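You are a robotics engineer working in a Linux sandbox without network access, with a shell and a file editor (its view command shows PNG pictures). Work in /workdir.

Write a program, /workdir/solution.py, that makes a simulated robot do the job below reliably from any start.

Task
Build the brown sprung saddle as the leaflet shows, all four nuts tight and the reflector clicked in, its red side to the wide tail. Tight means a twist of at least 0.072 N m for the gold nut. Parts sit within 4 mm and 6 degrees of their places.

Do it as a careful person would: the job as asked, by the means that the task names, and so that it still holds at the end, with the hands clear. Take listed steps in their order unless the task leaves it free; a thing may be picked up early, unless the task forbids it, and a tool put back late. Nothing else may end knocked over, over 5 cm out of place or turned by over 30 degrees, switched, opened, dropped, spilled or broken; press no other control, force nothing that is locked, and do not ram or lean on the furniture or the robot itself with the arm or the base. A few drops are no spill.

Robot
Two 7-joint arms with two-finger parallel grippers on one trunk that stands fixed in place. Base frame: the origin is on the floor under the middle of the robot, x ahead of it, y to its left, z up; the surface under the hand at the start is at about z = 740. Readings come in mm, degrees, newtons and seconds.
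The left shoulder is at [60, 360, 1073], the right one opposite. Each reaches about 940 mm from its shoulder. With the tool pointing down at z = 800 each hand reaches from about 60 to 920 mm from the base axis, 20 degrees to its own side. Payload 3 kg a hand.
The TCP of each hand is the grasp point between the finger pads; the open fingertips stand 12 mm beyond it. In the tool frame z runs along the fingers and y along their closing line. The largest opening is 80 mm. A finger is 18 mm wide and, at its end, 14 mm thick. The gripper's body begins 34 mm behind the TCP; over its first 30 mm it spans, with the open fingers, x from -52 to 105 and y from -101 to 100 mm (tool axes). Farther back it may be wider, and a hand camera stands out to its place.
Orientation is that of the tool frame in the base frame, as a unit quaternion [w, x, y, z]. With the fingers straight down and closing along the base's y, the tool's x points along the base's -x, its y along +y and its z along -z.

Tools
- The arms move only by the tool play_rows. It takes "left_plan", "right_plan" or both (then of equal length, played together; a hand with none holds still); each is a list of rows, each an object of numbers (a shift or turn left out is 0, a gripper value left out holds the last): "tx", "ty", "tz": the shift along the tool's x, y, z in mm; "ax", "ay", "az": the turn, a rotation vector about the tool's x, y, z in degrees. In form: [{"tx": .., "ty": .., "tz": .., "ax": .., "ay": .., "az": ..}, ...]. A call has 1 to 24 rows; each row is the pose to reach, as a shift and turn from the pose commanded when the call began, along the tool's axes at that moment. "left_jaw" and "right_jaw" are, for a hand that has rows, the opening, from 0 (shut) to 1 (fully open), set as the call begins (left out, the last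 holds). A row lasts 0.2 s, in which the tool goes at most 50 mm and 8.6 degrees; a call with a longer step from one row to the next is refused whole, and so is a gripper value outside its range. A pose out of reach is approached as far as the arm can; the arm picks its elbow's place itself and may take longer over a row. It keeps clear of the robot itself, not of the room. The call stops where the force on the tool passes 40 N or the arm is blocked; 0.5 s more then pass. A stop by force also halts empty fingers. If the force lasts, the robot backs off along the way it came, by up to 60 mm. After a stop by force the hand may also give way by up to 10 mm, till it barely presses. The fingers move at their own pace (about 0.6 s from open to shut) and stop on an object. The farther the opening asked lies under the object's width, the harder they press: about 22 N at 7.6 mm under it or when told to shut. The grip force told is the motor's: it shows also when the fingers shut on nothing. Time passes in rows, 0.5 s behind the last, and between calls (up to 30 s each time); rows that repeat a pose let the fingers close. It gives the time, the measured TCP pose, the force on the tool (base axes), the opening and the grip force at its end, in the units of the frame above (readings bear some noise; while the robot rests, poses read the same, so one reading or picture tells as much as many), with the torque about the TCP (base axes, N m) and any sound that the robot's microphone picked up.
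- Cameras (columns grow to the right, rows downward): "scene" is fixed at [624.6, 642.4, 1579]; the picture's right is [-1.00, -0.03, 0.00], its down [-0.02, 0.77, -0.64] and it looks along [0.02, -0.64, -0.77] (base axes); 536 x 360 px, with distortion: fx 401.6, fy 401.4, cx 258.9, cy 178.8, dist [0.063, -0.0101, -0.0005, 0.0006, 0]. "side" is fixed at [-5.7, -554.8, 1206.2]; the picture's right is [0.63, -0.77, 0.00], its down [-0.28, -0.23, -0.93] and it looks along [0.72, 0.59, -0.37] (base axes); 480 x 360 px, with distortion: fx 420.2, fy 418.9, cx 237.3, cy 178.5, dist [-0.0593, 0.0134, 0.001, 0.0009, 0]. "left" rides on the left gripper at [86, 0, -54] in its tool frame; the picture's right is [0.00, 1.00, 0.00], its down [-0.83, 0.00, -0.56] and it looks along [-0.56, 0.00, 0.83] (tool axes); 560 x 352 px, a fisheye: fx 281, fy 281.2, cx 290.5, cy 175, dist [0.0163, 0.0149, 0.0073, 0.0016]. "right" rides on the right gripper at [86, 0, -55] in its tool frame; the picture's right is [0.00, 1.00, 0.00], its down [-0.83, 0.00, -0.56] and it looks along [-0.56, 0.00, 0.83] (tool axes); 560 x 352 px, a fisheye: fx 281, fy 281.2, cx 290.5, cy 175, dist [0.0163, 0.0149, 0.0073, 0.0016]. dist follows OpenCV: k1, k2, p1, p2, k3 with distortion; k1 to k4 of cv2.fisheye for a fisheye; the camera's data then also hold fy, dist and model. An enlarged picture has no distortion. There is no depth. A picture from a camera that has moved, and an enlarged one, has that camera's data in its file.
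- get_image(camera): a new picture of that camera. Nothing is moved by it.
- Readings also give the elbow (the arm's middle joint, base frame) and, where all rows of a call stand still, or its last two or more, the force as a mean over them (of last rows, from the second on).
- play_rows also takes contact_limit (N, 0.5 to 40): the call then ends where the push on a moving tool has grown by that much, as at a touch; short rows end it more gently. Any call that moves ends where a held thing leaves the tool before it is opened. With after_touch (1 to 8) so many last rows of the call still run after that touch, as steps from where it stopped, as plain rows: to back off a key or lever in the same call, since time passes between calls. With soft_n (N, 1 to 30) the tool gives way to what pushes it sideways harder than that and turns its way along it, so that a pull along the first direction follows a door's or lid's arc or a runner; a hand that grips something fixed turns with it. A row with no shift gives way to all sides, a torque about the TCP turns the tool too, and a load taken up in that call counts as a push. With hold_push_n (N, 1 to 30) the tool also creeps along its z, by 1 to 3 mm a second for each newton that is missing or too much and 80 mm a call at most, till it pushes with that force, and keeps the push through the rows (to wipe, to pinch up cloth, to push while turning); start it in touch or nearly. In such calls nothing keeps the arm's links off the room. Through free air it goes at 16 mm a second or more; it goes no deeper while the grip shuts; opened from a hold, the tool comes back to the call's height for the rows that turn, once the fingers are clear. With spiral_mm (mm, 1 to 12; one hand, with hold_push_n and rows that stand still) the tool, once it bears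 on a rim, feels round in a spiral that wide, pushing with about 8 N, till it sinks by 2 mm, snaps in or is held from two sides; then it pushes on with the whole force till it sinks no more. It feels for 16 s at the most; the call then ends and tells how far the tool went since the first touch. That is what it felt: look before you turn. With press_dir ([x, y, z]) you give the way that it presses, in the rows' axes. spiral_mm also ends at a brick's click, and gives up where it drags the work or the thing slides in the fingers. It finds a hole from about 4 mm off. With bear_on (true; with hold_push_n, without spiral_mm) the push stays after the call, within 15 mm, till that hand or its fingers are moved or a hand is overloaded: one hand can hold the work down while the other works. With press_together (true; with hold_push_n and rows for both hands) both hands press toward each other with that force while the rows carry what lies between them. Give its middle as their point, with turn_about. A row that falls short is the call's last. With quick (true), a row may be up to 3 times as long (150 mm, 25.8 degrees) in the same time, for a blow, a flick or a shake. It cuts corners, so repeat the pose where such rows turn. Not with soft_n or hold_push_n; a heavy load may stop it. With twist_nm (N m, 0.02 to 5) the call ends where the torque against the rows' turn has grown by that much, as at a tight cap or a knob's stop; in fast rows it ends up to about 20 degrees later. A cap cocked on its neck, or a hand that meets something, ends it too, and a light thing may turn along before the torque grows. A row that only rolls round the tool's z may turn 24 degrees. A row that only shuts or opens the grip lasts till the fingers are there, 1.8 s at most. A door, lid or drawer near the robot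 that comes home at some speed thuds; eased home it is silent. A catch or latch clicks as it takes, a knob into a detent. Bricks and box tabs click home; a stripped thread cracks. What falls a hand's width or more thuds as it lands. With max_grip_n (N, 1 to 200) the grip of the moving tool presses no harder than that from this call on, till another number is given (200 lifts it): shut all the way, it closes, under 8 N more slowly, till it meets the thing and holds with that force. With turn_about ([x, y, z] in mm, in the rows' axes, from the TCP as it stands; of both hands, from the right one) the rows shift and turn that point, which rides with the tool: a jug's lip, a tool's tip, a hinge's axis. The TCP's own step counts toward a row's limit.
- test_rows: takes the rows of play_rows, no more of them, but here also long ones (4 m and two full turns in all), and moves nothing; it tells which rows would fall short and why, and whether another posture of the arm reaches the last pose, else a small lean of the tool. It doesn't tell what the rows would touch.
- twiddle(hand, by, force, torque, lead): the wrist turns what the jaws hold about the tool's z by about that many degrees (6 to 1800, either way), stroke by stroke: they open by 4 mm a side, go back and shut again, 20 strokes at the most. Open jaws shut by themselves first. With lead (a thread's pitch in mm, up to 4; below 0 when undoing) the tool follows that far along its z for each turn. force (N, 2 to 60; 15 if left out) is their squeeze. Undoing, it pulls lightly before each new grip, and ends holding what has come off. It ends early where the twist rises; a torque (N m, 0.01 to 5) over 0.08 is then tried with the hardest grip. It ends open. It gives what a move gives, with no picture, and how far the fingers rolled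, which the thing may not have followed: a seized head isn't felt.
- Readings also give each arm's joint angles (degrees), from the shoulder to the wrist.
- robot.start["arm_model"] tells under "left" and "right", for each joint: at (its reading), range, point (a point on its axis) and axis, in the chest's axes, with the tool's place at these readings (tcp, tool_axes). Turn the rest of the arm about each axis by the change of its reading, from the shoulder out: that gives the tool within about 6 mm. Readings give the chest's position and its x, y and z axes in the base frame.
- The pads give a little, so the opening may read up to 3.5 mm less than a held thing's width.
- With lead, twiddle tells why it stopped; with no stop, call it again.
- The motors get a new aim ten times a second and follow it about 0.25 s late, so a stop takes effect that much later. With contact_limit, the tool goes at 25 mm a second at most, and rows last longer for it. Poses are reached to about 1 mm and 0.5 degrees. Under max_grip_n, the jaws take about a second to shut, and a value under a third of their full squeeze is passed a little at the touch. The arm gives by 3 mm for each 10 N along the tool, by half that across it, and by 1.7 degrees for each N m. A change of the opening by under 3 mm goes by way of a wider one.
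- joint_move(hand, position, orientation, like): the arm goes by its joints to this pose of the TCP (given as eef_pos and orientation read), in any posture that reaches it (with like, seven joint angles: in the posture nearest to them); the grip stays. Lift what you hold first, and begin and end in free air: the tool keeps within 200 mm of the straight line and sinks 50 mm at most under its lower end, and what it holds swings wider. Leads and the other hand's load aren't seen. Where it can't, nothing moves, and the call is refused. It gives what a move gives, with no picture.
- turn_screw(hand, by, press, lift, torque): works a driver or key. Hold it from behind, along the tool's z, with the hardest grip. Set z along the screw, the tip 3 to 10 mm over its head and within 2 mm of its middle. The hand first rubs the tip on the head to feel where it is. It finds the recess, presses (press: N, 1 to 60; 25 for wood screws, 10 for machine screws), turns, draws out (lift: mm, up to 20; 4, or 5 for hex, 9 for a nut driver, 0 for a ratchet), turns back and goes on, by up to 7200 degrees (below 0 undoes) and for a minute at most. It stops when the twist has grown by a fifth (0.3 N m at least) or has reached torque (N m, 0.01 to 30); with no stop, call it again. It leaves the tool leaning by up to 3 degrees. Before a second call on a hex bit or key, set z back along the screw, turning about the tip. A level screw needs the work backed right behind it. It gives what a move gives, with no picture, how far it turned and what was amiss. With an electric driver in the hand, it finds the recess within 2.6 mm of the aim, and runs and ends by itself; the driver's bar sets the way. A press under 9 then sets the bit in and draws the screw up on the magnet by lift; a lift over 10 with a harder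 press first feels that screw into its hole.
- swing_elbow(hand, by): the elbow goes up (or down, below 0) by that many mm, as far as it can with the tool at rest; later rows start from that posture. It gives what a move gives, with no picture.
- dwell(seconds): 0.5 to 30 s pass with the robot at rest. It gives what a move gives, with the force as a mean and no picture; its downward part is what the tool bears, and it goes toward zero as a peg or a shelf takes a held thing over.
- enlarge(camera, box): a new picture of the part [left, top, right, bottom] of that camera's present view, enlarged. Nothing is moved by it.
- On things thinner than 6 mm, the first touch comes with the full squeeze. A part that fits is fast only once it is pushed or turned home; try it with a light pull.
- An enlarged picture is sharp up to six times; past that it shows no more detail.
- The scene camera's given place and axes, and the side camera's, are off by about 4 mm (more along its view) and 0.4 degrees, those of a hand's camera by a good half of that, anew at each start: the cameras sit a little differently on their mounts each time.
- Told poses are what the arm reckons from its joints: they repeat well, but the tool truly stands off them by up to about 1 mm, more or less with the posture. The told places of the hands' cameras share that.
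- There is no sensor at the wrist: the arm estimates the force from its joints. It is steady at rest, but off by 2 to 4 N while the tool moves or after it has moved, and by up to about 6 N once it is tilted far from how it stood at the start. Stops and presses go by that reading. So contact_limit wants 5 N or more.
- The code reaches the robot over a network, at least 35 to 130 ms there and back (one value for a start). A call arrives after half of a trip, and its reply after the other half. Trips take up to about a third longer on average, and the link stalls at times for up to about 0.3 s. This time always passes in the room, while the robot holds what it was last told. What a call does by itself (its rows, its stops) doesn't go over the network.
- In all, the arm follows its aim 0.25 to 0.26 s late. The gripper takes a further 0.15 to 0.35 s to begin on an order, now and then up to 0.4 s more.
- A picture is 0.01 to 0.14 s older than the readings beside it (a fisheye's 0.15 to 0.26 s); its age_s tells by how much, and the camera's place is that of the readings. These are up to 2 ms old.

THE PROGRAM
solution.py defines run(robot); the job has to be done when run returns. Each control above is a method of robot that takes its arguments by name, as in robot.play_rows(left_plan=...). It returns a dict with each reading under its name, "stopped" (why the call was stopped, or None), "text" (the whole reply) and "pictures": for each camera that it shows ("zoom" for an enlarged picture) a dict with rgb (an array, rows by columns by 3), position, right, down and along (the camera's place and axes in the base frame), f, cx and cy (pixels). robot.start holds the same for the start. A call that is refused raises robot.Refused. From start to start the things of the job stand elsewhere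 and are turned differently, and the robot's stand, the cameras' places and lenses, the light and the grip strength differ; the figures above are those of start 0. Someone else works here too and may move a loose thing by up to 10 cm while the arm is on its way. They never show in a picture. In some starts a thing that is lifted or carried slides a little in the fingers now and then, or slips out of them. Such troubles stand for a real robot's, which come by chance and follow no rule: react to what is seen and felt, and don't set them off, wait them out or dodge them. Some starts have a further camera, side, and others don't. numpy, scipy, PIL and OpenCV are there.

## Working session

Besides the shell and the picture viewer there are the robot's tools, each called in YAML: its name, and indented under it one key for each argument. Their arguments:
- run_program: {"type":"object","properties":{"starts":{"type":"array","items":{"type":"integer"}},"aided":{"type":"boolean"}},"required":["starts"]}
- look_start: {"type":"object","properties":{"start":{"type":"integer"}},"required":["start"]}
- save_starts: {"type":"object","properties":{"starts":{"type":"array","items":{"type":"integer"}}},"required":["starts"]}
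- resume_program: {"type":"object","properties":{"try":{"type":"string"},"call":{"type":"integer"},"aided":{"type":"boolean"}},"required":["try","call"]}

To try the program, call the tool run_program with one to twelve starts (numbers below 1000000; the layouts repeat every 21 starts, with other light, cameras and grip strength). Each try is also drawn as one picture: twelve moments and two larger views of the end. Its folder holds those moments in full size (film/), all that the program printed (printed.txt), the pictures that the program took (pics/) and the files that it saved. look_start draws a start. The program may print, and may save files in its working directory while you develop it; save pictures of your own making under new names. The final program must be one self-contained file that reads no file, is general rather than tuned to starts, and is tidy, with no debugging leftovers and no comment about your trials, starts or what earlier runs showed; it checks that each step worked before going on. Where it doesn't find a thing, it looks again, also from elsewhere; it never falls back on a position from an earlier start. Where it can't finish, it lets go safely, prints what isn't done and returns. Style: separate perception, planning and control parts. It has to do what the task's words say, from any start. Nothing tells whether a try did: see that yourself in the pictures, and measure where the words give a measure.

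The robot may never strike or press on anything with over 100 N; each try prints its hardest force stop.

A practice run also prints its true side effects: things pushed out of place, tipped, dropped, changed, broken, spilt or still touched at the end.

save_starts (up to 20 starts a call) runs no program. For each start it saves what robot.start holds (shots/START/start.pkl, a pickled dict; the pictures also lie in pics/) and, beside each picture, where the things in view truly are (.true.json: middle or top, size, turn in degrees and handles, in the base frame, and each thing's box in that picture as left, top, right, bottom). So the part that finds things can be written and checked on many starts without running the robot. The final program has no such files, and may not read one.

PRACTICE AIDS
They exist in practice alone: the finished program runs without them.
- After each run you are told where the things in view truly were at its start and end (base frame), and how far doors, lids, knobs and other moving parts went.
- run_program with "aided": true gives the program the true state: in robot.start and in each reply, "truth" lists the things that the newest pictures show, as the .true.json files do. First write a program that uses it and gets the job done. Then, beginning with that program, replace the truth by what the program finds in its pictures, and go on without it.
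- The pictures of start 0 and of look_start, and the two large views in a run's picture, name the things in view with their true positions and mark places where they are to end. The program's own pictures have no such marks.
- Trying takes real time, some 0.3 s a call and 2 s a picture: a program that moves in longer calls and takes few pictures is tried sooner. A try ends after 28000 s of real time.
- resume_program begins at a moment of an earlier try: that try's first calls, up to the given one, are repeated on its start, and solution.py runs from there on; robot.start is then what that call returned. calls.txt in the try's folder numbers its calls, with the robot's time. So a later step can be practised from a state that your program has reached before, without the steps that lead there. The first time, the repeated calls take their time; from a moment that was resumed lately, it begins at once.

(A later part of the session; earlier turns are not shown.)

```bash
cd /workdir && cat src/00_head.py src/10_model.py src/12_things.py
```

```text
"""Builds the sprung saddle: springs, caps, rail frame, nuts and reflector, in the leaflet's order.

The file has four parts: the shapes of the things, perception, planning and control.
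Lengths are in mm and angles in degrees; poses are 4 x 4 matrices in the robot's base frame.
"""
import functools
import itertools

import cv2
import numpy as np
from scipy.spatial import ConvexHull
from scipy.spatial.transform import Rotation

UP = np.array([0.0, 0.0, 1.0])
DOWN = np.diag([-1.0, 1.0, -1.0, 1.0])  # a tool that points down and closes along y


def unit(v):
    v = np.asarray(v, float)
    return v / np.maximum(np.linalg.norm(v, axis=-1, keepdims=True), 1e-9)


def pose(at=(0, 0, 0), turn=(0, 0, 0)):
    """The pose at a place, turned by a rotation vector or a rotation matrix."""
    T = np.eye(4)
    T[:3, :3] = turn if np.ndim(turn) == 2 else Rotation.from_rotvec(turn, degrees=True).as_matrix()
    T[:3, 3] = at
    return T


def spin(degrees):
    return pose(turn=(0, 0, degrees))


def tipped(degrees):
    return pose(turn=(0, degrees, 0))


def inverse(T):
    return np.linalg.inv(T)


def carry(T, points):
    """Points given in the frame T, expressed in T's parent frame."""
    return np.asarray(points, float) @ T[:3, :3].T + T[:3, 3]


def shifted(T, by):
    return pose(by) @ T


def rotvec(T):
    return Rotation.from_matrix(T[:3, :3]).as_rotvec(degrees=True)


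def angle(a, b):
    return float(np.degrees(np.arccos(np.clip(unit(a) @ unit(b), -1, 1))))


def heading(v):
    return float(np.degrees(np.arctan2(v[1], v[0])))


def wrapped(degrees, period=360.0):
    return (degrees + period / 2) % period - period / 2


def distance(A, B):
    return float(np.linalg.norm(A[:3, 3] - B[:3, 3]))


def twist_between(A, B):
    return float(np.linalg.norm(rotvec(inverse(A) @ B)))


def swing(a, b):
    """The smallest turn that brings direction a onto direction b."""
    axis = np.cross(a, b)
    if np.linalg.norm(axis) < 1e-9:
        axis = np.cross(a, [0.6, 0.8, 0.1])
    return pose(turn=unit(axis) * angle(a, b))


# ======================================================================================================================
# Shapes: what the things look like, as edges that a camera can find
# ======================================================================================================================

ANY, YELLOW, DARK, RED, BRIGHT, SHINY = range(6)  # how a thing looks, and so what lies on the inner side of its edges


def ring(radius, z, sides=32, centre=(0, 0), phase=0.0):
    a = np.radians(phase) + np.arange(sides) * 2 * np.pi / sides
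    return np.c_[centre[0] + radius * np.cos(a), centre[1] + radius * np.sin(a), np.full(sides, float(z))]


def lathe(profile, sides=32, centre=(0, 0)):
    """The corners of a turned body, from (radius, height) pairs."""
    return np.vstack([ring(r, z, sides, centre) for r, z in profile])


def block(xs, ys, zs):
    return np.array(list(itertools.product(xs, ys, zs)), float)


def around(centre, radius):
    """Points on a ball."""
    return centre + radius * unit([p for p in itertools.product((-1, 0, 1), repeat=3) if any(p)])


def along(a, b, spacing):
    n = max(1, int(round(np.linalg.norm(b - a) / spacing)))
    return a + np.outer((np.arange(n) + 0.5) / n, b - a)


def faces_of(corners):
    """The distinct face planes of the corners' convex hull, as outward normal and offset."""
    return np.unique(np.round(ConvexHull(corners).equations, 5), axis=0)


def behind_faces(planes, points, eye, slack=0.15):
    """Which points are hidden from the eye by the convex body with these face planes."""
    start = points @ planes[:, :3].T + planes[:, 3] + slack
    rate = (eye - points) @ planes[:, :3].T
    t = -start / np.where(np.abs(rate) < 1e-9, 1e-9, rate)
    enter = np.where(rate < 0, t, 0).max(1)
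    leave = np.where(rate >= 0, t, 1).min(1)
    return np.maximum(enter, 0) < np.minimum(leave, 1)


def off_segment(points, a, b):
    """How far each point lies from the segment between a and b."""
    share = np.clip((points - a) @ (b - a) / ((b - a) @ (b - a)), 0, 1)
    return np.linalg.norm(points - a - np.outer(share, b - a), axis=1)


class Shape:
    """A thing made of convex bodies, lines drawn on them and round wires."""

    def __init__(self, spacing):
        self.spacing = spacing
        self.edges = np.empty((0, 14))  # point, tangent, the two faces' normals, kind as outline, kind as crease
        self.wires = np.empty((0, 8))  # point, tangent, radius, kind
        self.bodies = []  # the face planes and the corners of each

    def _add(self, a, b, n1, n2, outline, crease):
        points = along(a, b, self.spacing)
        rest = np.r_[unit(b - a), n1, n2, outline, crease]
        self.edges = np.vstack([self.edges, np.c_[points, np.tile(rest, (len(points), 1))]])

    def body(self, corners, outline=-1, crease=-1, keep=None):
        """Adds a convex body, with edges of the given kinds (-1 for none) wherever keep accepts their middle."""
        hull = ConvexHull(corners)
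        self.bodies.append((faces_of(corners), corners))
        for i, (simplex, neighbours) in enumerate(zip(hull.simplices, hull.neighbors)):
            for k, j in enumerate(neighbours):
                n1, n2 = hull.equations[i, :3], hull.equations[j, :3]
                a, b = corners[np.delete(simplex, k)]
                if j > i and n1 @ n2 < 0.99999 and max(outline, crease) >= 0 and (keep is None or keep((a + b) / 2)):
                    self._add(a, b, n1, n2, outline, crease if n1 @ n2 < 0.82 else -1)
        return self

    def line(self, points, facing, kind=ANY, closed=True):
        """Adds a line on a face; seen from that face's side, the inner side lies to the left of its run."""
        points = np.asarray(points, float)
        for a, b in list(zip(points, np.roll(points, -1, 0)))[:None if closed else -1]:
            outward = 0.01 * unit(np.cross(b - a, facing))
            self._add(a, b, facing + outward, facing + outward, -1, kind)
        return self

    def wire(self, points, radius, kind=ANY):
        for a, b in zip(points[:-1], points[1:]):
            middles = along(np.asarray(a, float), np.asarray(b, float), self.spacing)
            rest = np.r_[unit(np.subtract(b, a)), radius, kind]
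            self.wires = np.vstack([self.wires, np.c_[middles, np.tile(rest, (len(middles), 1))]])
        return self

    def corners(self):
        return np.vstack([corners for _, corners in self.bodies] + [self.wires[:, :3]])

    def balls(self):
        """The middle and radius of a ball round each body."""
        middles = [corners.mean(0) for _, corners in self.bodies]
        radii = [np.linalg.norm(corners - m, axis=1).max() for (_, corners), m in zip(self.bodies, middles)]
        return np.reshape(middles, (-1, 3)), np.array(radii)

    def hides(self, points, eye):
        """Which points this shape hides from the eye; all in the shape's own frame."""
        hidden = np.zeros(len(points), bool)
        if not len(points):
            return hidden
        middle = points.mean(0)
        spread = np.linalg.norm(points - middle, axis=1).max()
        for k in np.flatnonzero(off_segment(self.balls[0], middle, eye) < self.balls[1] + spread):
            hidden |= behind_faces(self.bodies[k][0], points, eye)
        wires = self.wires[off_segment(self.wires[:, :3], middle, eye) < self.wires[:, 6] + spread]
        if len(wires):
            rays, centres = unit(points - eye), wires[:, :3] - eye
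            depth = rays @ centres.T
            miss = (centres ** 2).sum(1) - depth ** 2
            nearer = depth < np.linalg.norm(points - eye, axis=1)[:, None] - wires[:, 6]
            hidden |= (nearer & (miss < (0.9 * wires[:, 6]) ** 2)).any(1)
        return hidden

    def contour(self, eye):
        """The edges seen from the eye: points, tangents, outward normals across the line of sight, and kinds."""
        E, W = self.edges, self.wires
        sight = eye - E[:, :3]
        front1, front2 = (E[:, 6:9] * sight).sum(1) > 0, (E[:, 9:12] * sight).sum(1) > 0
        kinds = np.where(front1 != front2, E[:, 12], np.where(front1, E[:, 13], -1))
        E, sight, kinds = E[kinds >= 0], sight[kinds >= 0], kinds[kinds >= 0]
        normals = unit(np.cross(E[:, 3:6], sight))
        mean = E[:, 6:9] + E[:, 9:12]
        drawn = (E[:, 6:9] == E[:, 9:12]).all(1, keepdims=True)
        outward = np.where(drawn, np.cross(E[:, 3:6], sight), mean)
        normals *= np.sign((normals * outward).sum(1))[:, None]
        W = np.vstack([W, W * [1, 1, 1, -1, -1, -1, 1, 1]])
        across = unit(np.cross(W[:, 3:6], eye - W[:, :3]))
        points = np.vstack([E[:, :3], W[:, :3] + across * W[:, 6:7]])
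        tangents, normals = np.vstack([E[:, 3:6], W[:, 3:6]]), np.vstack([normals, across])
        kinds = np.r_[kinds, W[:, 7]].astype(int)
        seen = ~self.hides(points, eye)
        return points[seen], tangents[seen], normals[seen], kinds[seen]


# The saddle's frame lies on its white floor, with x toward the nose; the board's frame coincides with it at the start.
TABLE_TOP = 740.0  # in the base frame
TABLE, BOARD, STUD_TOP, SOCKET = -90.0, -78.0, 67.0, -108.0
STUDS = [(-60.0, 55.0), (-60.0, -55.0), (58.0, 33.0), (58.0, -33.0)]
PITCH, THREAD_START, NUT_SEAT = 1.25, 70.6, 63.0  # a nut's middle when it meets its stud, and when it is home
BOARD_SLAB = block((-160, 160), (-360, 360), (TABLE, BOARD))
HALF_OUTLINE = [(-145, 12), (-138, 42), (-120, 72), (-100, 90), (-60, 109), (-25, 115), (10, 110), (50, 96), (100, 72),
                (130, 52), (141, 34), (143, 12)]
OUTLINE = np.array([(x, -y, 0.0) for x, y in HALF_OUTLINE] + [(x, y, 0.0) for x, y in HALF_OUTLINE[::-1]])


def shell_shape(rim_kind=-1):
    """The saddle's body with its brown rim."""
    rim = OUTLINE - 10.5 * unit(np.cross(np.roll(OUTLINE, -1, 0) - np.roll(OUTLINE, 1, 0), UP))
    layers = [OUTLINE * share + z * UP for share, z in ((0.97, -2), (1.0, -18), (0.88, -50), (0.55, -75))]
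    return Shape(6).body(np.vstack(layers)).wire(np.vstack([rim, rim[:1]]), 10.5, rim_kind)


def studs_shape():
    """What stands on the saddle's floor: the four studs on their bosses, and the reflector's socket."""
    shape = Shape(1.5)
    for stud, boss in zip(STUDS, (15.4, 15.4, 11.15, 11.15)):
        shape.body(lathe([(4, 8), (4, STUD_TOP - 1.6), (3, STUD_TOP)], 16, stud), ANY, keep=lambda m: m[2] > 9)
        shape.body(lathe([(boss, 0), (boss, 4.1), (boss - 2.7, 8)], 24, stud), ANY, ANY, keep=lambda m: m[2] > 4)
    shape.body(block((SOCKET - 7.2, SOCKET + 7.2), (-16.3, 16.3), (0, 10)), ANY, ANY, keep=lambda m: m[2] > 9)
    return shape.line(block((SOCKET - 4.35, SOCKET + 4.35), (-13.3, 13.3), (10,))[[0, 2, 3, 1]], UP, DARK)


def posts_shape():
    """The dark posts of the jig that holds the saddle."""
    shape = Shape(6)
    for (x, y), side in itertools.product(((-115, 90), (65, 104)), (1, -1)):
        shape.body(lathe([(8, BOARD), (8, -16)], 12, (x, side * y)))
    return shape


def board_shape():
    """The work board with its jig posts, pegs and rests."""
    shape = posts_shape().body(BOARD_SLAB)
    for x0, x1 in ((3, 34), (123, 150)):
        shape.body(block((x0, x1), (165, 326), (BOARD, BOARD + 9)))
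    for peg in ((-41, 186), (-41, 260), (-50, -185), (-50, -250)):
        shape.body(lathe([(8, BOARD), (8, BOARD + 6)], 12, peg))
    for post in itertools.product((10, 62), (-190, -245)):
        shape.body(lathe([(5, BOARD), (5, BOARD + 12)], 12, post))
    return shape.body(block((115, 134), (-233, -197), (BOARD, BOARD + 9)))


def leaflet_shape():
    """The leaflet on its stand; the frame lies on the table under the middle of its lower edge."""
    sheet = np.array([(0, 211, 9), (0, -211, 9), (150, -211, 269), (150, 211, 269)], float)
    stand = np.vstack([sheet + (0.5, 0, 0), sheet * (1, 1, 0) + (0.5, 0, 0)])
    return Shape(12).body(stand).line(sheet, unit((-260, 0, 150)), BRIGHT)


def spring_shape(radius):
    turns = np.linspace(-2.5, 2.5, 141)
    heights = np.interp(turns, [-2.5, -1.73, 1.73, 2.5], [-21.4, -18.4, 18.4, 21.4])
    angles = 2 * np.pi * (turns + 2.5)
    return Shape(4).wire(np.c_[radius * np.cos(angles), radius * np.sin(angles), heights], 2.25)


def cap_shape(radius, spigot):
    shape = Shape(1.5).body(lathe([(radius, -1.4), (radius, 5.1), (radius - 0.9, 6)]), YELLOW, ANY)
    shape.body(lathe([(spigot, -6), (spigot, -1.4)]), ANY, ANY, keep=lambda m: m[2] < -2)
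    return shape.line(ring(4.5, 6, 20), UP).line(ring(4.5, -6, 20)[::-1], -UP)


def nut_shape():
    """The flanged nut, with a pair of flats facing along y."""
    shape = Shape(0.8).body(lathe([(8.7, -4), (8.7, -3.33), (6.5, -2.2)], 24), YELLOW)
    shape.body(np.vstack([ring(13.1 / np.sqrt(3), z, 6) for z in (-3.5, 3.6)]), YELLOW, ANY)
    return shape.line(ring(4.2, 3.6, 20), UP).line(ring(4.2, -4, 20)[::-1], -UP)


def rail_shape():
    shape = Shape(2.0).wire([(59, -21, 0), (59, 21, 0)], 2.8, DARK)
    for side in (1, -1):
        for eye in ((-59, 55 * side), (59, 33 * side)):
            loop = ring(8.2, 0, 20, eye)
            shape.wire(np.vstack([loop, loop[:1]]), 2.8, DARK)
        for run in ([(-62.5, 43.5, 0), (-69.8, 20, 0), (-69.8, 0, 0)],
                    [(-51.1, 46, 0.4), (-43.5, 37.2, 0.9), (-26.8, 21.4, 11.7), (28.3, 21.4, 11.7), (43.1, 24, 0.8)]):
            shape.wire(np.array(run) * (1, side, 1), 2.8, DARK)
    return shape


def reflector_shape():
    """The reflector, tab down, with its red side toward -x."""
    shape = Shape(1.2).body(np.vstack([around(c, 2.5) for c in block((-2.7, 2.7), (-25.3, 25.3), (-5.4, 17.5))]), DARK)
    tab = [block((-3.3, 3.3), (-12.6, 12.6), (-18.8, -7.9)), block((-2.1, 2.1), (-11.4, 11.4), (-20,))]
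    shape.body(np.vstack(tab), DARK)
    return shape.line(block((-6,), (25.7, -25.7), (-6.6, 18))[[0, 2, 3, 1]], np.array([-1.0, 0, 0]), RED)


SHELL, RIM, STUDS_SHAPE = shell_shape(), shell_shape(RED), studs_shape()
JIG_POSTS, WORK_BOARD, LEAFLET = posts_shape(), board_shape(), leaflet_shape()

# The hand, in the tool's frame.
FINGERTIP, WIDEST = 12.0, 80.0
FINGERS_BOX, SURVEY_BOX = (140, 220, 440, 352), (100, 0, 480, 270)  # parts of the hand camera's picture
MOUNT = pose((85.7, 0, -54.6), np.array([[0, -0.8268, -0.5625], [1, 0, 0], [0, -0.5625, 0.8268]]))
PALM = [np.vstack([block((-17, 17), (-103, 103), (-34,)), block((-32, 32), (-103, 103), (-110,))]),
        np.vstack([block((-52, -27), (-16, 16), (z,)) for z in (-42, -82)]),
        np.vstack([block((72, 108), (-13, 13), (-43,)), block((25, 108), (-13, 13), (-100,))])]


def finger_blocks(inner, outer):
    """The space that a finger sweeps between two openings, as the pad's and the shank's eight corners."""
    near, far = inner / 2, outer / 2
    return (np.vstack([block((-9, 9), (near, far + 14), (z,)) for z in (FINGERTIP, -7)]),
            np.vstack([block((-10, 10), (near + 4, far + 19), (-7,)), block((-11, 11), (near + 8, far + 27), (-38,))]))


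@functools.lru_cache(maxsize=None)
def hand_shape(opening):
    """What the hand hides from its own camera."""
    shape = Shape(5).body(PALM[0] + (3, 0, 1))
    for side, corners in itertools.product((1, -1), finger_blocks(opening, opening)):
        shape.body(np.vstack([corners + c for c in block((-1, 1.5), (-0.5, 2), (-1.5, 1))]) * (1, side, 1))
    return shape


def pads_shape(opening):
    """The dark pads' outline as the camera sees it, about the camera's place."""
    shape = Shape(0.5)
    runs = [((10.07, 1.5, 8.81), (10.07, 7.5, 8.81)), ((10.19, 8.13, 6.51), (10.86, 8.03, -6.55)),
            ((10.89, 6.69, -6.81), (-5.84, 6.72, -6.77)), ((-5.84, 6.2, -6.77), (-5.84, 1.0, -6.77))]
    for side, run in itertools.product((1, -1), runs):
        ends = (np.array(run) + (0, opening / 2, 0)) * (1, side, 1) - MOUNT[:3, 3]
        shape.line(ends[::-side], np.array([0.6, 0, -0.8]), DARK, closed=False)
    return shape


def grip_pose(turn, lean, height, past=0.0, aside=0.0):
    """The tool's pose in a part's frame: it closes across the part's axis, its tips reaching past that height on it."""
    if past == 0:  # a leaning pad's low corner is kept from sinking far
        aside = np.clip(aside + lean / 8, -5, 5)
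    return spin(turn) @ pose((0, 0, height), (0, lean, 0)) @ DOWN @ pose((aside, 0, past - FINGERTIP))


def grips(width, turns, leans, holds, lean_cost=0.1):
    """The ways to grip a part, as (pose, width, cost); a hold is (height, past, aside, cost)."""
    holds = [(grip_pose(0, lean, *hold), cost + min(abs(lean), 45) * lean_cost)
             for lean, (*hold, cost) in itertools.product(leans, holds)]
    return [(spin(turn) @ grip, width, cost) for turn in turns for grip, cost in holds]


def both_ways(*angles):
    return (0, *angles, *(-a for a in angles))


class Kind:
    """A sort of loose part: how it looks, how it comes to rest, how it is gripped and where it belongs."""

    turns = None  # for a part that may sit at any turn about its axis: at how many turns its grips are listed
    wobble, whirl = 6, 0  # how far, in tilt and in turn, it may lie off a guess
    echoes = [pose()]  # small moves after which many of its edges lie on edges again
    faintest, doubtful, sure = 0.2, 0.25, 0.45  # the least score on a chart and support to count; a close view's good support
    false_peaks, runner_up = 5, 0.5  # how many other things may outscore it on a chart; the share of the best score worth trying
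    skews = ()  # turns of the hand against a grip that the closing fingers take out by turning the part
    steepest = 0.28  # how far from level the fingers may close on it, as a sine
    stands = (0,)  # in which of its rests it may be put down for a new grip
    presses, overshoot, slack = (12, 12), 2.5, 2.5  # the forces that seat it, how far to aim below, how high it may stay

    def __init__(self, name, shape, radius, rests, holds, seats, bulk=None):
        self.name, self.shape, self.bulk, self.radius = name, shape, bulk or shape, radius
        self.rests = [pose((0, 0, height), turn) for turn, height in rests]
        self.grips, self.widths, self.costs = (np.array(column) for column in zip(*holds))
        self.seats = [pose(seat) for seat in seats]

    def variants(self, rest):
        """Moves of the part that leave its top view much as it is, but not its edges."""
        return [pose()]

    def aliases(self, at):
        """The poses that stand for the same lie of the part."""
        return [at]

    def support(self, fit):
        """How well a fit of its shape shows that the part is there."""
        return fit.support * min(1.0, len(fit.weights) / 40)

    def landmarks(self, seat):
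        """Points on the saddle that a view must take in for lining the part up with its seat."""
        return around(np.r_[seat[:2, 3], STUD_TOP - 10], 20)


class Spring(Kind):
    look, entry, turns, whirl, faintest, doubtful = SHINY, STUD_TOP, 36, 15, 0.1, 0.35
    echoes = [pose((0, 0, rise), (0, 0, turn)) for rise in both_ways(4.5) for turn in both_ways(45)]
    skews, stands, slack = [(roll, 0, 0) for roll in both_ways(8, 15)[1:]], (0, 1), 3.5

    def __init__(self, name, radius, studs):
        holds = grips(2 * radius, range(0, 360, 10), both_ways(10, 20, 30, 38, 45, 52, 64, 77, 90),
                      [(13, 9.5, 0, 0), (2, 6, 0, 1), (16, 6, 0, 2)])
        super().__init__(name, spring_shape(radius - 2.45), radius, [((0, 0, 0), 23), ((0, 90, 0), radius)], holds,
                         [(x, y, 23) for x, y in studs], Shape(5).body(lathe([(radius, -23), (radius, 23)], 16)))

    def variants(self, rest):
        return [spin(turn) for turn in range(0, 360, 90)]

    def aliases(self, at):
        return sorted([at, at @ pose(turn=(180, 0, 0))], key=lambda T: -T[2, 2])

    def landmarks(self, seat):
        return np.vstack([super().landmarks(seat), around(np.r_[seat[:2, 3], 5], 20)])


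class Cap(Kind):
    look, entry, turns, wobble, faintest = YELLOW, 26, 36, 18, 0.25
    steepest = 0.45
    echoes = [pose((0, 0, 2.3), (0, 0, turn)) @ tipped(flip + tilt) @ pose((0, 0, -2.3)) for flip in (0, 180)
              for turn, tilt in [(0, 0)] + [(turn, 20) for turn in range(0, 360, 90)]]

    def __init__(self, name, radius, spigot, studs):
        holds = [(height, 0, aside, cost + abs(aside) / 4) for height, cost in ((-1.2, 0), (1, 1.5)) for aside in both_ways(4)]
        super().__init__(name, cap_shape(radius, spigot), radius, [((0, 0, 0), 6), ((0, 180, 0), 6)],
                         grips(2 * radius, range(0, 360, 10), both_ways(7, 14, 21, 28, 35, 42), holds),
                         [(x, y, 47) for x, y in studs])


class Rail(Kind):
    look, entry, wobble, whirl, runner_up = DARK, 14, 2, 5, 0.85

    def __init__(self):
        super().__init__("rail frame", rail_shape(), 70, [((0, 0, 0), 3), ((180, 0, 0), 14)],
                         grips(48.6, (0, 180), both_ways(10, 20, 30), [(11.7, 14, 0, 0), (11.7, 8, 0, 1)]), [(-1, 0, 56)])

    def landmarks(self, seat):
        return np.vstack([around(np.r_[stud, STUD_TOP - 10], 14) for stud in STUDS])


class Nut(Kind):
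    look, entry, turns, wobble, whirl, faintest, sure = YELLOW, 8, 24, 3, 15, 0.08, 0.4
    echoes = [spin(turn) @ tipped(flip) for turn in (0, 20, 40) for flip in (0, 180)]
    presses, overshoot, slack = (8, 8), 5.0, 2.0

    def __init__(self):
        holds = []
        for turn in range(0, 360, 15):
            off_flats = abs(wrapped(turn, 60))
            width, cost = 13.0 * np.cos(np.radians(30 - off_flats)) / np.cos(np.radians(30)), 7 * (off_flats > 0)
            holds += grips(width, [turn], both_ways(7, 14, 21, 28, 35, 42), [(-1.5, 0, 0, cost), (0.5, 0, 0, cost + 4)], 0.25)
        super().__init__("nut", nut_shape(), 8.7, [((0, 0, 0), 4), ((0, 180, 0), 4)], holds, [(x, y, NUT_SEAT) for x, y in STUDS])

    def variants(self, rest):
        return [spin(0), spin(30)]


class Reflector(Kind):
    look, entry, whirl, sure, false_peaks, runner_up = DARK, 10, 12, 0.5, 10, 0.0
    echoes = [pose((x, y, z)) for x, y, z in np.vstack([np.zeros(3), 4 * np.eye(3), -4 * np.eye(3)])]
    skews, stands = [(roll, 0, yaw) for roll in both_ways(8, 15, 21, 26, 31) for yaw in both_ways(14, 22, 30)][1:], (0, 1)
    presses, overshoot, slack = (18, 24), 9.0, 1.5

    def __init__(self):
        leans = both_ways(10, 20, 30, 38, 45, 52)
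        shallow = [(height, past, aside, cost) for height, past, cost in ((8, 1, 1.5), (13, 3, 3)) for aside in (5, -5)]
        holds = (grips(55.6, (0, 180), leans, [(9, 9, 0, 0), (13, 5, 0, 1.5)] + shallow)
                 + grips(55.6, (0, 180), both_ways(64, 77, 90, 103, 116, 128)[1:], [(6, 2.5, 0, 0)] + shallow[:2])
                 + grips(11.5, (90, 270), leans, [(9, 9, 0, 3), (14, 5, 0, 4)])
                 + [(shifted(grip, (0, end, 0)), width, cost) for end in (-26, 26)
                    for grip, width, cost in grips(11.5, (90, 270), both_ways(*range(5, 46, 5)), [(15, 2, 0, 7)])])
        super().__init__("reflector", reflector_shape(), 22, [((0, 0, 0), 20), ((0, 90, 0), 5.5), ((0, -90, 0), 6)], holds,
                         [(SOCKET, 0, 20)])
        self.steepest = np.minimum(0.55, 15.6 / self.widths)

    def variants(self, rest):
        """Seen aslant, or with its shadow beside it, a standing reflector charts like a lying one."""
        upright = [inverse(self.rests[rest]) @ self.rests[0] @ pose((x, 0, 0), (0, 0, turn))
                   for x in both_ways(8) for turn in (0, 180)]
        return upright * (rest < 2) + [pose(turn=(turn, 0, 0)) for turn in (0, 180)] * (rest > 0)

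    def support(self, fit):
        """Any straight dark edge bears its long sides out, so its ends have to show as well."""
        return min(fit.support, 1.1 * fit.support_facing(fit.at[:3, 1]))

    def landmarks(self, seat):
        return around(np.r_[SOCKET, 0, 5], 25)


WIDE_SPRING, SLIM_SPRING = Spring("wide spring", 21.4, STUDS[:2]), Spring("slim spring", 17.0, STUDS[2:])
LARGE_CAP, SMALL_CAP = Cap("large cap", 21.4, 14.0, STUDS[:2]), Cap("small cap", 17.0, 10.2, STUDS[2:])
RAIL, NUT, REFLECTOR = Rail(), Nut(), Reflector()
KINDS = [WIDE_SPRING, SLIM_SPRING, LARGE_CAP, SMALL_CAP, RAIL, NUT, REFLECTOR]  # in the leaflet's order
```

```bash
cd /workdir && cat src/20_view.py src/24_scene.py
```

```text
# ======================================================================================================================
# Perception
# ======================================================================================================================

class Lens:
    """A camera at one place: maps between points and pixels."""

    def __init__(self, frame, picture):
        self.frame = frame  # its axes are right, down and along
        self.eye = frame[:3, 3]
        self.f = np.array([picture["f"], picture.get("fy", picture["f"])])
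        self.centre = np.array([picture["cx"], picture["cy"]]) - 0.5
        self.model, self.dist = picture.get("model"), picture.get("dist")
        self.size = np.array(picture["rgb"].shape[1::-1])

    def pixels(self, points):
        local = (np.atleast_2d(points) - self.eye) @ self.frame[:3, :3]
        k = self.dist
        if self.model == "fisheye":
            r = np.maximum(np.hypot(local[:, 0], local[:, 1]), 1e-9)
            a = np.arctan2(r, local[:, 2])
            flat = local[:, :2] * (a * np.polyval([k[3], k[2], k[1], k[0], 1], a * a) / r)[:, None]
        else:
            flat = local[:, :2] / np.maximum(local[:, 2:], 1e-3)
            if self.model is not None:
                r2 = np.minimum((flat ** 2).sum(1, keepdims=True), 2.0)
                flat = flat * (1 + k[0] * r2 + k[1] * r2 ** 2)
        return flat * self.f + self.centre

    def covers(self, pixels, margin=2):
        return ((pixels >= margin) & (pixels <= self.size - 1 - margin)).all(-1)


class View(Lens):
    """A picture with its camera, and with the shapes that are known to stand in the way."""

    def __init__(self, frame, picture, screens=()):
        super().__init__(frame, picture)
        self.picture, self.rgb, self.screens = picture, picture["rgb"], list(screens)
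        self._blurred = {}

    def moved(self, T):
        """The same view, told in another frame."""
        view = View(T @ self.frame, self.picture, [(shape, T @ at) for shape, at in self.screens])
        view._blurred = self._blurred
        return view

    def sees(self, points, screens=()):
        seen = self.covers(self.pixels(points))
        for shape, at in self.screens + list(screens):
            back = inverse(at)
            seen[seen] = ~shape.hides(carry(back, points[seen]), carry(back, self.eye))
        return seen

    def sample(self, pixels, blur):
        """The colours at a two-dimensional array of pixels."""
        blur = round(2 ** (round(2 * np.log2(blur)) / 2), 2)
        if blur not in self._blurred:
            self._blurred[blur] = cv2.GaussianBlur(self.rgb.astype(np.float32), (0, 0), blur)
        return cv2.remap(self._blurred[blur], pixels.astype(np.float32), None, cv2.INTER_LINEAR,
                         borderMode=cv2.BORDER_REPLICATE)


def yellowness(rgb):
    warm = np.minimum(rgb[..., 0], rgb[..., 1])
    return (warm - rgb[..., 2]) / (warm + rgb[..., 2] + 20.0)


def redness(rgb):
    cool = np.maximum(rgb[..., 1], rgb[..., 2])
    return (rgb[..., 0] - cool) / (rgb[..., 0] + cool + 20.0)


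class EdgeScan:
    """The edges that one view shows along short lines across a shape's contour."""

    HALF = 20  # samples to each side

    def __init__(self, shape, at, view, reach, screens):
        points, tangents, normals, kinds = shape.contour(carry(inverse(at), view.eye))
        points, tangents, normals = carry(at, points), tangents @ at[:3, :3].T, normals @ at[:3, :3].T
        seen = view.sees(points, screens) if len(points) else np.zeros(0, bool)
        points, tangents, normals, kinds = points[seen], tangents[seen], normals[seen], kinds[seen]
        self.count = len(points)
        if not self.count:
            return
        self.pixels = pixels = view.pixels(points)
        run = unit(view.pixels(points + 0.1 * tangents) - pixels)
        out = (view.pixels(points + 0.1 * normals) - pixels) / 0.1
        across = run[:, ::-1] * [1, -1]
        scale = (across * out).sum(1)
        self.across = across = across * np.sign(scale)[:, None]
        self.scale = np.maximum(np.abs(scale), 1e-3)
        self.step = max(reach * np.median(self.scale) / self.HALF, 0.6)
        self.slopes = np.c_[normals, np.radians(np.cross(points - at[:3, 3], normals))]  # mm outward per mm or degree
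        self.strength, self.offset = self._edges(view, pixels, run, across, kinds, shape.spacing)

    def _edges(self, view, pixels, run, across, kinds, spacing):
        """For each sample of each line: how clear an edge peaks there, and its exact offset in mm."""
        steps = np.arange(-self.HALF - 2, self.HALF + 3)
        lines = pixels[:, None] + across[:, None] * (steps * self.step)[:, None]
        blur = max(0.7 * self.step, 0.8)
        aside = run[:, None] * np.clip(0.35 * spacing * np.median(self.scale), 1.0, 4.0)
        strips = [view.sample(lines + k * aside, blur) for k in (-1, 0, 1)]
        rgb = sum(strips) / 3
        gain = 1.25 * np.hypot(blur, 1.0) / self.step

        def rise(values):
            return (values[:, 2:] - values[:, :-2]) * gain

        light = rise(np.log(rgb + 15))
        askew = np.abs(np.log((strips[2] + 15) / (strips[0] + 15))[:, 1:-1]).mean(2)
        askew *= gain * self.step / np.linalg.norm(aside[0, 0])
        contrast = np.choose(kinds[:, None], [np.sqrt((light ** 2).mean(2)) / 0.07, -rise(yellowness(rgb)) / 0.12,
                                              light.mean(2) / 0.12, -rise(redness(rgb)) / 0.12, -light.mean(2) / 0.07])
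        before, here, after = contrast[:, :-2], contrast[:, 1:-1], contrast[:, 2:]
        peak = (here > before) & (here >= after) & (here > 0) & view.covers(lines[:, 2:-2], 0)
        straight = np.where(kinds[:, None] == ANY, 1 / (1 + (askew[:, 1:-1] / (0.07 * np.abs(here) + 1e-6)) ** 4), 1)
        strength = peak * straight * here ** 2 / (1 + here ** 2) * (0.8 + 0.2 * np.minimum(here / 8, 1))
        fine = np.where(peak, 0.5 * (before - after) / np.minimum(before - 2 * here + after, -1e-9), 0)
        return strength, (steps[2:-2] + fine) * self.step / self.scale[:, None]

    def reward(self):
        """For each sample of each line, how much better than by chance an edge would lie there."""
        spread = np.zeros_like(self.strength)
        for k in range(-3, 4):
            spread = np.maximum(spread, np.roll(np.pad(self.strength, ((0, 0), (3, 3))), k, 1)[:, 3:-3] * np.exp(-k * k / 4))
        return np.pad(spread - spread.mean(1, keepdims=True), ((0, 0), (1, 1)))

    def nearest(self, expected, tolerance):
        """For each line, the offset of the likeliest edge near the expected one, and its weight."""
        width = np.maximum(tolerance, 0.8 / self.scale)[:, None]
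        weights = self.strength * np.exp(-0.5 * ((self.offset - expected[:, None]) / width) ** 2)
        best, rows = weights.argmax(1), np.arange(self.count)
        return self.offset[rows, best], weights[rows, best]


class Fit:
    """A pose found for a shape, with the share of its contour that the pictures bear out."""

    def __init__(self, at, weights=np.zeros(1), normals=np.zeros((1, 3))):
        self.at, self.weights, self.normals = at, weights, normals
        self.support = float(weights.mean())

    def support_facing(self, way):
        """The same share for the edges that face along a way; a few edges count for little."""
        facing_ = np.abs(self.normals @ way) > 0.7
        return self.weights[facing_].sum() / (facing_.sum() + 12)


def nudged(at, delta):
    return pose(at[:3, 3] + delta[:3], pose(turn=delta[3:])[:3, :3] @ at[:3, :3])


def search_shift(scans, freedom, drift):
    """The shift and turn, within about its freedom, that lays the contours best on the scans' edges."""
    random = np.random.default_rng(0)
    reward = np.vstack([scan.reward() for scan in scans]).astype(np.float32)
    slopes = np.vstack([scan.slopes * (scan.scale / scan.step)[:, None] for scan in scans]).astype(np.float32)
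    chosen = random.permutation(len(reward))[:400]
    reward, slopes = reward[chosen], slopes[chosen]
    rows = np.arange(len(reward)) * reward.shape[1]
    kept, noise = np.zeros((1, 6)), random.standard_normal((1500, 6)) * freedom
    for _ in range(7):
        tries = np.vstack([kept, kept[random.integers(len(kept), size=len(noise))] + noise])
        index = np.clip(np.rint(tries.astype(np.float32) @ slopes.T) + EdgeScan.HALF + 1, 0, reward.shape[1] - 1)
        gain = reward.ravel()[index.astype(np.int32) + rows].mean(1) - drift(tries)
        kept = tries[np.argsort(-gain)[:25]]
        noise = random.standard_normal((500, 6)) * np.abs(noise).mean(0) * 0.7
    return kept[0]


def fit_shape(shape, guess, views, freedom, reach, screens=(), tolerance=0.25):
    """Lays a shape on the edges of the views.

    freedom gives how far the guess may be off, along and about the base axes; reach is how far its contour may be off.
    """
    freedom = np.maximum(np.asarray(freedom, float), 1e-4)
    at, first_reach = guess, reach

    def scanned(width):
        return [scan for scan in (EdgeScan(shape, at, view, width, screens) for view in views) if scan.count]

    def strayed():
        return np.r_[at[:3, 3] - guess[:3, 3], rotvec(at @ inverse(guess))]

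    while reach > 5 * tolerance:
        scans, so_far = scanned(reach), strayed()
        if not scans:
            return Fit(guess)
        at = nudged(at, search_shift(scans, freedom * (reach / first_reach) ** 0.7,
                                     lambda tries: 0.003 * (((tries + so_far) / freedom) ** 2).sum(1)))
        reach /= 2.2
    for width in (2.5 * tolerance, 1.5 * tolerance, tolerance):
        scans = scanned(6 * tolerance)
        if not scans:
            return Fit(guess)
        slopes, so_far, delta = np.vstack([scan.slopes for scan in scans]), strayed(), np.zeros(6)
        for _ in range(4):
            offsets, weights = np.hstack([scan.nearest(scan.slopes @ delta, width) for scan in scans])
            weighted = slopes * weights[:, None] / (3 * tolerance) ** 2
            delta = np.linalg.solve(weighted.T @ slopes + np.diag(freedom ** -2.0),
                                    weighted.T @ offsets - so_far / freedom ** 2)
        at = nudged(at, delta)
    return Fit(at, weights, slopes[:, :3])


def disc(radius):
    return cv2.getStructuringElement(cv2.MORPH_ELLIPSE, (2 * radius + 1, 2 * radius + 1))


class Relief:
    """A height map with a cell for each square millimetre."""

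    def __init__(self, corner, heights):
        self.corner, self.heights = np.round(corner[:2]), heights.astype(np.float32)
        self._grown = {0: self.heights}

    def with_things(self, things):
        relief = Relief(self.corner, self.heights)
        for shape, at in things:
            for planes, corners in shape.bodies:
                relief._paint_body(planes @ inverse(at), carry(at, corners))
            for centre, radius in zip(carry(at, shape.wires[:, :3]), shape.wires[:, 6]):
                cells, x, y = relief._patch(centre - radius, centre + radius)
                inside = radius ** 2 - (x - centre[0]) ** 2 - (y - centre[1]) ** 2
                np.maximum(cells, centre[2] + np.sqrt(np.abs(inside)), out=cells, where=inside > 0)
        return relief

    def _patch(self, low, high):
        i0, j0 = np.clip(np.ceil(low[:2] - self.corner).astype(int), 0, self.heights.shape)
        i1, j1 = np.clip(np.floor(high[:2] - self.corner).astype(int) + 1, 0, self.heights.shape)
        return self.heights[i0:i1, j0:j1], self.corner[0] + np.arange(i0, i1)[:, None], self.corner[1] + np.arange(j0, j1)

    def _paint_body(self, planes, corners):
        cells, x, y = self._patch(corners.min(0), corners.max(0))
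        top, bottom = np.full(cells.shape, np.inf), np.full(cells.shape, -np.inf)
        for a, b, c, d in planes:
            z = -(a * x + b * y + d) / (c if abs(c) > 1e-4 else 1e-4)
            top, bottom = (np.minimum(top, z), bottom) if c >= -1e-4 else (top, np.maximum(bottom, z))
        np.maximum(cells, top, out=cells, where=top >= bottom, casting="unsafe")

    def under(self, points, within=0):
        """The greatest height within a distance of each point."""
        if within not in self._grown:
            kernel = disc(within) if within < 12 else np.ones((2 * within - 3,) * 2, np.uint8)
            self._grown[within] = cv2.dilate(self.heights, kernel)
        i, j = (np.clip(np.rint(points[..., k] - self.corner[k]), 0, self.heights.shape[k] - 1).astype(np.int32)
                for k in (0, 1))
        return self._grown[within][i, j]


class Part:
    """A part at a pose, with how well the pictures bear that out."""

    def __init__(self, kind, at, support=1.0):
        self.kind, self.at, self.support = kind, at, support
        self.close = False  # whether it has been seen from close by


class Scene:
    """What is known of the work place."""

    def __init__(self, saddle, leaflet):
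        self.board, self.saddle, self.leaflet = saddle, saddle, leaflet
        self.loose = []  # parts in the base frame
        self.fitted = []  # parts in the saddle's frame
        self.decoys = []  # what seemed to be parts from afar, but not from close by
        table = Relief(saddle[:2, 3] - (400, 600), np.full((900, 1200), saddle[2, 3] + TABLE))
        self.ground = table.with_things([(Shape(5).body(BOARD_SLAB), saddle), (SHELL, saddle)])
        self.fixtures = self.ground.with_things([(WORK_BOARD, saddle)])

    def furniture(self):
        return [(WORK_BOARD, self.board), (SHELL, self.saddle)] + [(LEAFLET, self.leaflet)] * (self.leaflet is not None)

    def is_credible(self, part):
        """Whether a loose part is borne out nearly as well as the best ones of its kind, as many as there can be."""
        best = sorted((other.support for other in self.loose if other.kind is part.kind), reverse=True)[:self.missing(part.kind)]
        return bool(best) and part.support >= 0.75 * best[-1]

    def parts(self, *without):
        return ([(part.kind.bulk, part.at) for part in self.loose if part not in without and self.is_credible(part)]
                + [(part.kind.bulk, self.saddle @ part.at) for part in self.fitted if part not in without])

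    def relief(self, *without):
        return self.fixtures.with_things(self.furniture()[2:] + [(STUDS_SHAPE, self.saddle)] + self.parts(*without))

    def relief_for(self, seat):
        """The relief for setting a part on a seat: a cap's own spring is no wider than the cap, and so not in the way."""
        return self.relief(*(part for part in self.fitted if isinstance(part.kind, Spring) and distance(part.at, seat) < 25))

    def screens(self, *without):
        """What may stand between a camera and a part."""
        return self.furniture()[1:] + self.parts(*without)

    def on(self, kind, seat):
        """The part of this kind that has been put on a seat, or None."""
        return next((part for part in self.fitted if part.kind is kind and distance(part.at, seat) < 15), None)

    def at_place_of(self, part):
        """The loose parts that cannot be where they are thought to be if this one is where it is."""
        return [old for old in self.loose if distance(old.at, part.at) < 0.6 * (old.kind.radius + part.kind.radius)
                and RAIL not in {old.kind} ^ {part.kind}]

    def take_in(self, found):
        """Notes parts that have just been seen, in place of what was thought to lie there."""
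        for part in found:
            there = self.at_place_of(part)
            if part.close or not any(old.close and old.support > part.support for old in there):
                part.close |= any(old.close and old.kind is part.kind and old.support > old.kind.sure for old in there)
                self.loose = [old for old in self.loose if old not in there] + [part]

    def fallen(self, part):
        """A guess at where a part has gone that fell from its pose."""
        return Part(part.kind, pose((*part.at[:2, 3], self.ground.under(part.at[:3, 3]))) @ part.kind.rests[0], 0.0)

    def has_too_many(self, kind):
        return sum(part.kind is kind for part in self.loose) > self.missing(kind)

    def missing(self, kind):
        """How many of a kind are not on the saddle yet."""
        return len(kind.seats) - sum(part.kind is kind for part in self.fitted)
```

```bash
cd /workdir && cat src/26_find.py
```

```text
class Chart:
    """The views laid over a piece of the ground: how yellow, dark, shiny and red each place looks."""

    HEIGHT, CELL = 14.0, 2

    def __init__(self, views, ground, centre, half, screens):
        self.corner = np.round(centre[:2] - half)
        points = np.zeros((4 * int(half[0] / 2), 4 * int(half[1] / 2), 3))
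        points[..., :2] = np.moveaxis(np.indices(points.shape[:2]), 0, -1) + self.corner
        points[..., 2] = ground.under(points) + self.HEIGHT
        self.points, coarse = points[1::self.CELL, 1::self.CELL], points[2::4, 2::4]
        sums, self.weight = dict.fromkeys((YELLOW, DARK, SHINY, RED), 0), np.zeros(self.points.shape[:2], np.float32)
        for view in views:
            seen = view.sees(coarse.reshape(-1, 3), screens).reshape(coarse.shape[:2]).astype(np.uint8)
            steep = unit(view.eye - coarse)[..., 2] ** 6 * view.f[0] / np.linalg.norm(view.eye - coarse, axis=-1)
            weight = cv2.resize(cv2.erode(seen, disc(1)) * steep, self.weight.shape[::-1], interpolation=cv2.INTER_NEAREST)
            pixels = cv2.resize(view.pixels(self.points.reshape(-1, 3)).reshape(*weight.shape, 2), points.shape[1::-1])
            blur = max(0.5, 0.4 * view.f[0] / (view.eye[2] - points[0, 0, 2]))
            self.weight += weight
            for look, amount in self._looks(view.sample(pixels, blur)).items():
                sums[look] = sums[look] + weight * amount
        self.looks = {look: (total / np.maximum(self.weight, 1e-6)).astype(np.float32) for look, total in sums.items()}

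    def _looks(self, rgb):
        def shrunk(values):
            return cv2.resize(values, self.weight.shape[::-1], interpolation=cv2.INTER_AREA)

        light = np.log(rgb[..., 1] + 15)
        yellow = shrunk(np.clip((yellowness(rgb) - 0.26) / 0.15, 0, 1))
        dark = np.clip((cv2.morphologyEx(shrunk(light), cv2.MORPH_BLACKHAT, disc(13)) - 0.3) / 0.35, 0, 1)
        dark = np.maximum(dark * np.clip((0.2 - shrunk(yellowness(rgb))) / 0.08, 0, 1),
                          shrunk(np.clip((redness(rgb) - 0.35) / 0.1, 0, 1)))  # the reflector's red face goes with its body
        tinted = np.clip((np.abs(rgb[..., 0] - rgb[..., 2]) / (rgb[..., 0] + rgb[..., 2] + 20) - 0.15) / 0.1, 0, 1)
        ridges = np.clip(cv2.morphologyEx(light, cv2.MORPH_TOPHAT, disc(3)) / 0.3 - 0.2, 0, 1)
        shine = cv2.dilate(shrunk(ridges), disc(1)) * (1 - cv2.dilate(shrunk(tinted), disc(1)))
        red = shrunk(np.clip((redness(rgb) - 0.12) / 0.1, 0, 1)) * (1 - yellow)
        return {YELLOW: yellow, DARK: dark, SHINY: shine, RED: red}

    def erase(self, things, margin, looks=(YELLOW, DARK, SHINY)):
        """Wipes out what the things themselves put on the chart."""
        blank = Relief(self.corner, np.zeros(np.array(self.weight.shape) * self.CELL))
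        covered = blank.with_things(things).under(self.points, margin) > 0
        for look in looks:
            self.looks[look][covered] = 0

    def peaks(self, look, stencils, apart, least, most):
        """The best matches of the stencils: the place of each, and its score for every stencil."""
        scores = np.array([cv2.filter2D(self.looks[look], -1, s, borderType=cv2.BORDER_REPLICATE) for s in stencils])
        best, found = scores.max(0) * (self.weight > 0), []
        while len(found) < most and best.max() > least:
            i, j = np.unravel_index(best.argmax(), best.shape)
            found.append((self.points[i, j] - self.HEIGHT * UP, scores[:, i, j]))
            cv2.circle(best, (int(j), int(i)), int(apart / self.CELL), 0, -1)
        return found


def stencil(inside, band, weight=1):
    """A filter that gives the mean over the cells inside, less the weighted mean over a band round them."""
    inside = inside.astype(np.uint8)
    around = cv2.dilate(inside, disc(band + 1)) - cv2.dilate(inside, disc(1))
    return (inside / inside.sum() - weight * around / around.sum()).astype(np.float32)


def top_view(shape, at):
    """Which cells of a chart the shape covers when it stands at the chart's middle."""
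    half = 2 * int(0.5 * np.linalg.norm(shape.corners(), axis=1).max() + 8)
    return Relief(np.full(2, -half), np.full((2 * half + 1,) * 2, -99.0)).with_things([(shape, at)]).heights[::2, ::2] > -99


@functools.lru_cache(maxsize=None)
def lies_of(kind):
    """The ways in which a kind may lie, as (number of its rest, pose, stencil)."""
    lies = [(k, spin(turn) @ rest) for k, rest in enumerate(kind.rests)
            for turn in range(0, 360, 15 if not kind.turns else 30 if abs(rest[2, 2]) < 0.5 else 360)]
    return [(k, lie, stencil(top_view(kind.bulk, lie), 3, 2 if kind.look == YELLOW else 1)) for k, lie in lies]


def best_views(views, point, screens, most=3):
    """The views that show a point best, from different places."""
    probes = point + np.vstack([ring(12, 10, 6), 15 * UP])
    worth = [view.sees(probes, screens).mean() ** 2 * view.f[0] / np.linalg.norm(view.eye - point) for view in views]
    chosen = []
    for k in np.argsort(worth)[::-1]:
        if worth[k] > 0.1 * max(worth) and all(np.linalg.norm(views[k].eye - other.eye) > 15 for other in chosen):
            chosen.append(views[k])
    return chosen[:most]


def fit_part(kind, guess, views, screens, shift, tilt, turn):
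    """Fits a part that may be off the guess by about so many mm and degrees."""
    shift = np.broadcast_to(shift, 3)
    reach = 2.4 * max(shift.max(), np.radians(max(tilt, 0 if kind.turns else turn)) * kind.radius / 2)
    fit = fit_shape(kind.shape, guess, views, [*shift, tilt, tilt, turn], reach, screens)
    return Part(kind, fit.at, kind.support(fit))


def refit(part, views, screens, move=np.eye(4)):
    return fit_part(part.kind, part.at @ move, views, screens, 2.5, part.kind.wobble / 2, part.kind.whirl / 2)


def polished(part, views, screens):
    """The best fit near a part's pose."""
    for _ in range(2):
        part = max([part] + [refit(part, views, screens, echo) for echo in part.kind.echoes], key=lambda fit: fit.support)
    return facing(part, views, screens)


def facing(part, views, screens=()):
    """The part, turned round if it is the reflector and the views show its red side on the other face."""
    votes = 0
    for view, side in itertools.product(views if part.kind is REFLECTOR else (), (-1, 1)):
        points = carry(part.at, block((5.5 * side,), (-16, -8, 0, 8, 16), (0, 6, 12)))
        points = points[view.sees(points, screens)]
        if len(points) and side * part.at[:3, 0] @ unit(view.eye - points[0]) > 0.15:
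            votes -= side * np.sign(redness(view.sample(view.pixels(points)[None], 1)) - 0.2).sum()
    return part if votes >= 0 else Part(part.kind, part.at @ spin(180), part.support)


def is_seated(part, seat):
    askew = angle(part.at[:3, 2], seat[:3, 2]) if part.kind.turns else twist_between(part.at, seat)
    return part.support > part.kind.doubtful and distance(part.at, seat) < 3.5 and askew < 5


def guesses(kind, place, scores, eye):
    """The poses worth trying for a kind whose stencils scored so at a place that was charted from this eye."""
    lies, found, sight = lies_of(kind), [], (eye - place) / (eye - place)[2] - UP
    for rest in range(len(kind.rests)):
        ranked = sorted((k for k, lie in enumerate(lies) if lie[0] == rest), key=lambda k: -scores[k])
        if scores[ranked[0]] > kind.runner_up * scores.max():
            found += [lies[ranked[0]][1] @ variant for variant in kind.variants(rest)]
    return [shifted(lie, place + sight * (lie[2, 3] - Chart.HEIGHT)) for lie in found]


def identify(kinds, place, scores, views, screens):
    """The part among the kinds that best explains the views of a place."""
    tries = [fit_part(kind, guess, views, screens, (4, 4, 5), kind.wobble, kind.whirl)
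             for kind, score in zip(kinds, scores) for guess in guesses(kind, place, score, views[0].eye)]
    tries.sort(key=lambda part: -part.support)
    return max((refit(part, views, screens) for part in tries[:3]), key=lambda part: part.support)


def spot_parts(scene, views, centre, half, hunches=(), decoys=()):
    """The loose parts that the views show within a rectangle; a hunch stands unless a better part is found in its place."""
    built = [(part.kind.bulk, scene.saddle @ part.at) for part in scene.fitted]
    screens = scene.furniture()[1:] + built
    chart = Chart(views, scene.ground, centre, np.asarray(half), screens + [(WORK_BOARD, scene.board), (STUDS_SHAPE, scene.saddle)])
    chart.erase(built, 6)
    chart.erase([(Shape(6).wire(RIM.wires[:, :3], 12), scene.saddle), (STUDS_SHAPE, scene.saddle)], 2, (DARK, SHINY))
    chart.erase([(JIG_POSTS, scene.board)], 5, [DARK])
    for decoy in decoys:
        chart.erase([(decoy.kind.bulk, decoy.at)], 6, [decoy.kind.look])
    found = []
    for group in ([LARGE_CAP, SMALL_CAP], [RAIL], [WIDE_SPRING, SLIM_SPRING], [NUT], [REFLECTOR]):
        kinds = [kind for kind in group if scene.missing(kind)]
        if not kinds:
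            continue
        stencils = [[lie[2] for lie in lies_of(kind)] for kind in kinds]
        most = sum(scene.missing(kind) for kind in kinds) + kinds[0].false_peaks
        for place, scores in chart.peaks(kinds[0].look, sum(stencils, []), 1.8 * kinds[0].radius, kinds[0].faintest, most):
            near = best_views(views, place, screens)
            if not near:
                continue
            place[2] = (place[2] + scene.fixtures.under(place, 4)) / 2 if kinds != [NUT] else scene.fixtures.under(place, 8)
            part = identify(kinds, place, np.split(scores, len(kinds)), near, screens + [(p.kind.bulk, p.at) for p in found])
            part.score = scores.max()
            if part.support > part.kind.doubtful and all(distance(part.at, other.at) > 14 for other in found):
                found.append(part)
                chart.erase([(part.kind.bulk, part.at)], 9)
    for hunch in hunches:
        rivals = [part for part in found if distance(part.at, hunch.at) < 14]
        if hunch.support > max([hunch.kind.doubtful] + [part.support for part in rivals]):
            found = [part for part in found if part not in rivals] + [hunch]
    return [facing(part, views, screens) for part in found]


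def find_saddle(views, table):
    """The saddle's pose by its brown rim, or None."""
    ground = Relief(np.array([200, -500]), np.full((900, 1000), table - TABLE - 6))
    chart = Chart(views, ground, np.array([650, 0]), np.array([400, 450]), ())
    turns = [spin(turn) for turn in range(0, 360, 15)]
    rim = Shape(6).wire(RIM.wires[:, :3], 10)
    fits = []
    for place, scores in chart.peaks(RED, [stencil(top_view(rim, turn), 5) for turn in turns], 60, 0.1, 2):
        for flip in (spin(0), spin(180)):
            guess = pose([*place[:2], table - TABLE]) @ turns[scores.argmax()] @ flip
            fits.append(fit_shape(RIM, guess, views, [10, 10, 4, 0.3, 0.3, 8], 30, tolerance=2))
    best = max(fits, key=lambda fit: fit.support, default=None)
    return pose((*best.at[:2, 3], table - TABLE)) @ spin(heading(best.at[:3, 0])) if best and best.support > 0.2 else None


def find_leaflet(views, board):
    """The leaflet's pose, searched for beyond the saddle, or None."""
    starts = itertools.product((200, 260, 320), (-120, -40, 40, 120), (-12, 12))
    fits = [fit_shape(LEAFLET, board @ pose((x, y, TABLE), (0, 0, turn)), views, [25, 30, 2, 0.3, 0.3, 7], 60,
                      [(SHELL, board)], 2) for x, y, turn in starts]
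    best = max(fits, key=lambda fit: fit.support)
    return best.at if best.support > 0.3 else None


def find_mount(views):
    """The camera's true pose on the hand, from views of the open fingers told in the tool's frame."""
    fit = fit_shape(pads_shape(WIDEST), pose(MOUNT[:3, 3]), views, [2.5, 2.5, 2.5, 0.2, 0.2, 0.2], 8, tolerance=0.12)
    return Fit(pose(MOUNT[:3, 3]) @ inverse(fit.at) @ MOUNT, fit.weights)


def fit_saddle(scene, views, shift, rise, turn, screens=()):
    """The saddle's pose by its studs and socket, from where it was last seen."""
    screens = [(SHELL, scene.saddle), *scene.parts(), *screens]
    return fit_shape(STUDS_SHAPE, scene.saddle, views, [shift, shift, rise, 0.05, 0.05, turn], 2.5 * shift, screens)


def fit_held(held, views):
    """The pose of the part in the fingers, from views told in the tool's frame."""
    kind = held.kind

    def fitted(guess, shift, swivel):
        freedom = [shift, 0.3, shift, 0.7, swivel, 0.7]
        fit = fit_shape(kind.shape, guess, views, freedom, 2.5 * shift)
        return Part(kind, fit.at, fit.support)

    near = fitted(held.at, 1.5, 2)
    slid = max((fitted(pose(turn=(0, swivel, 0)) @ held.at, 4, 6) for swivel in (-14, 0, 14)), key=lambda part: part.support)
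    slid = fitted(slid.at, 1.5, 2)
    return facing(slid if slid.support > 1.15 * near.support else near, views)
```

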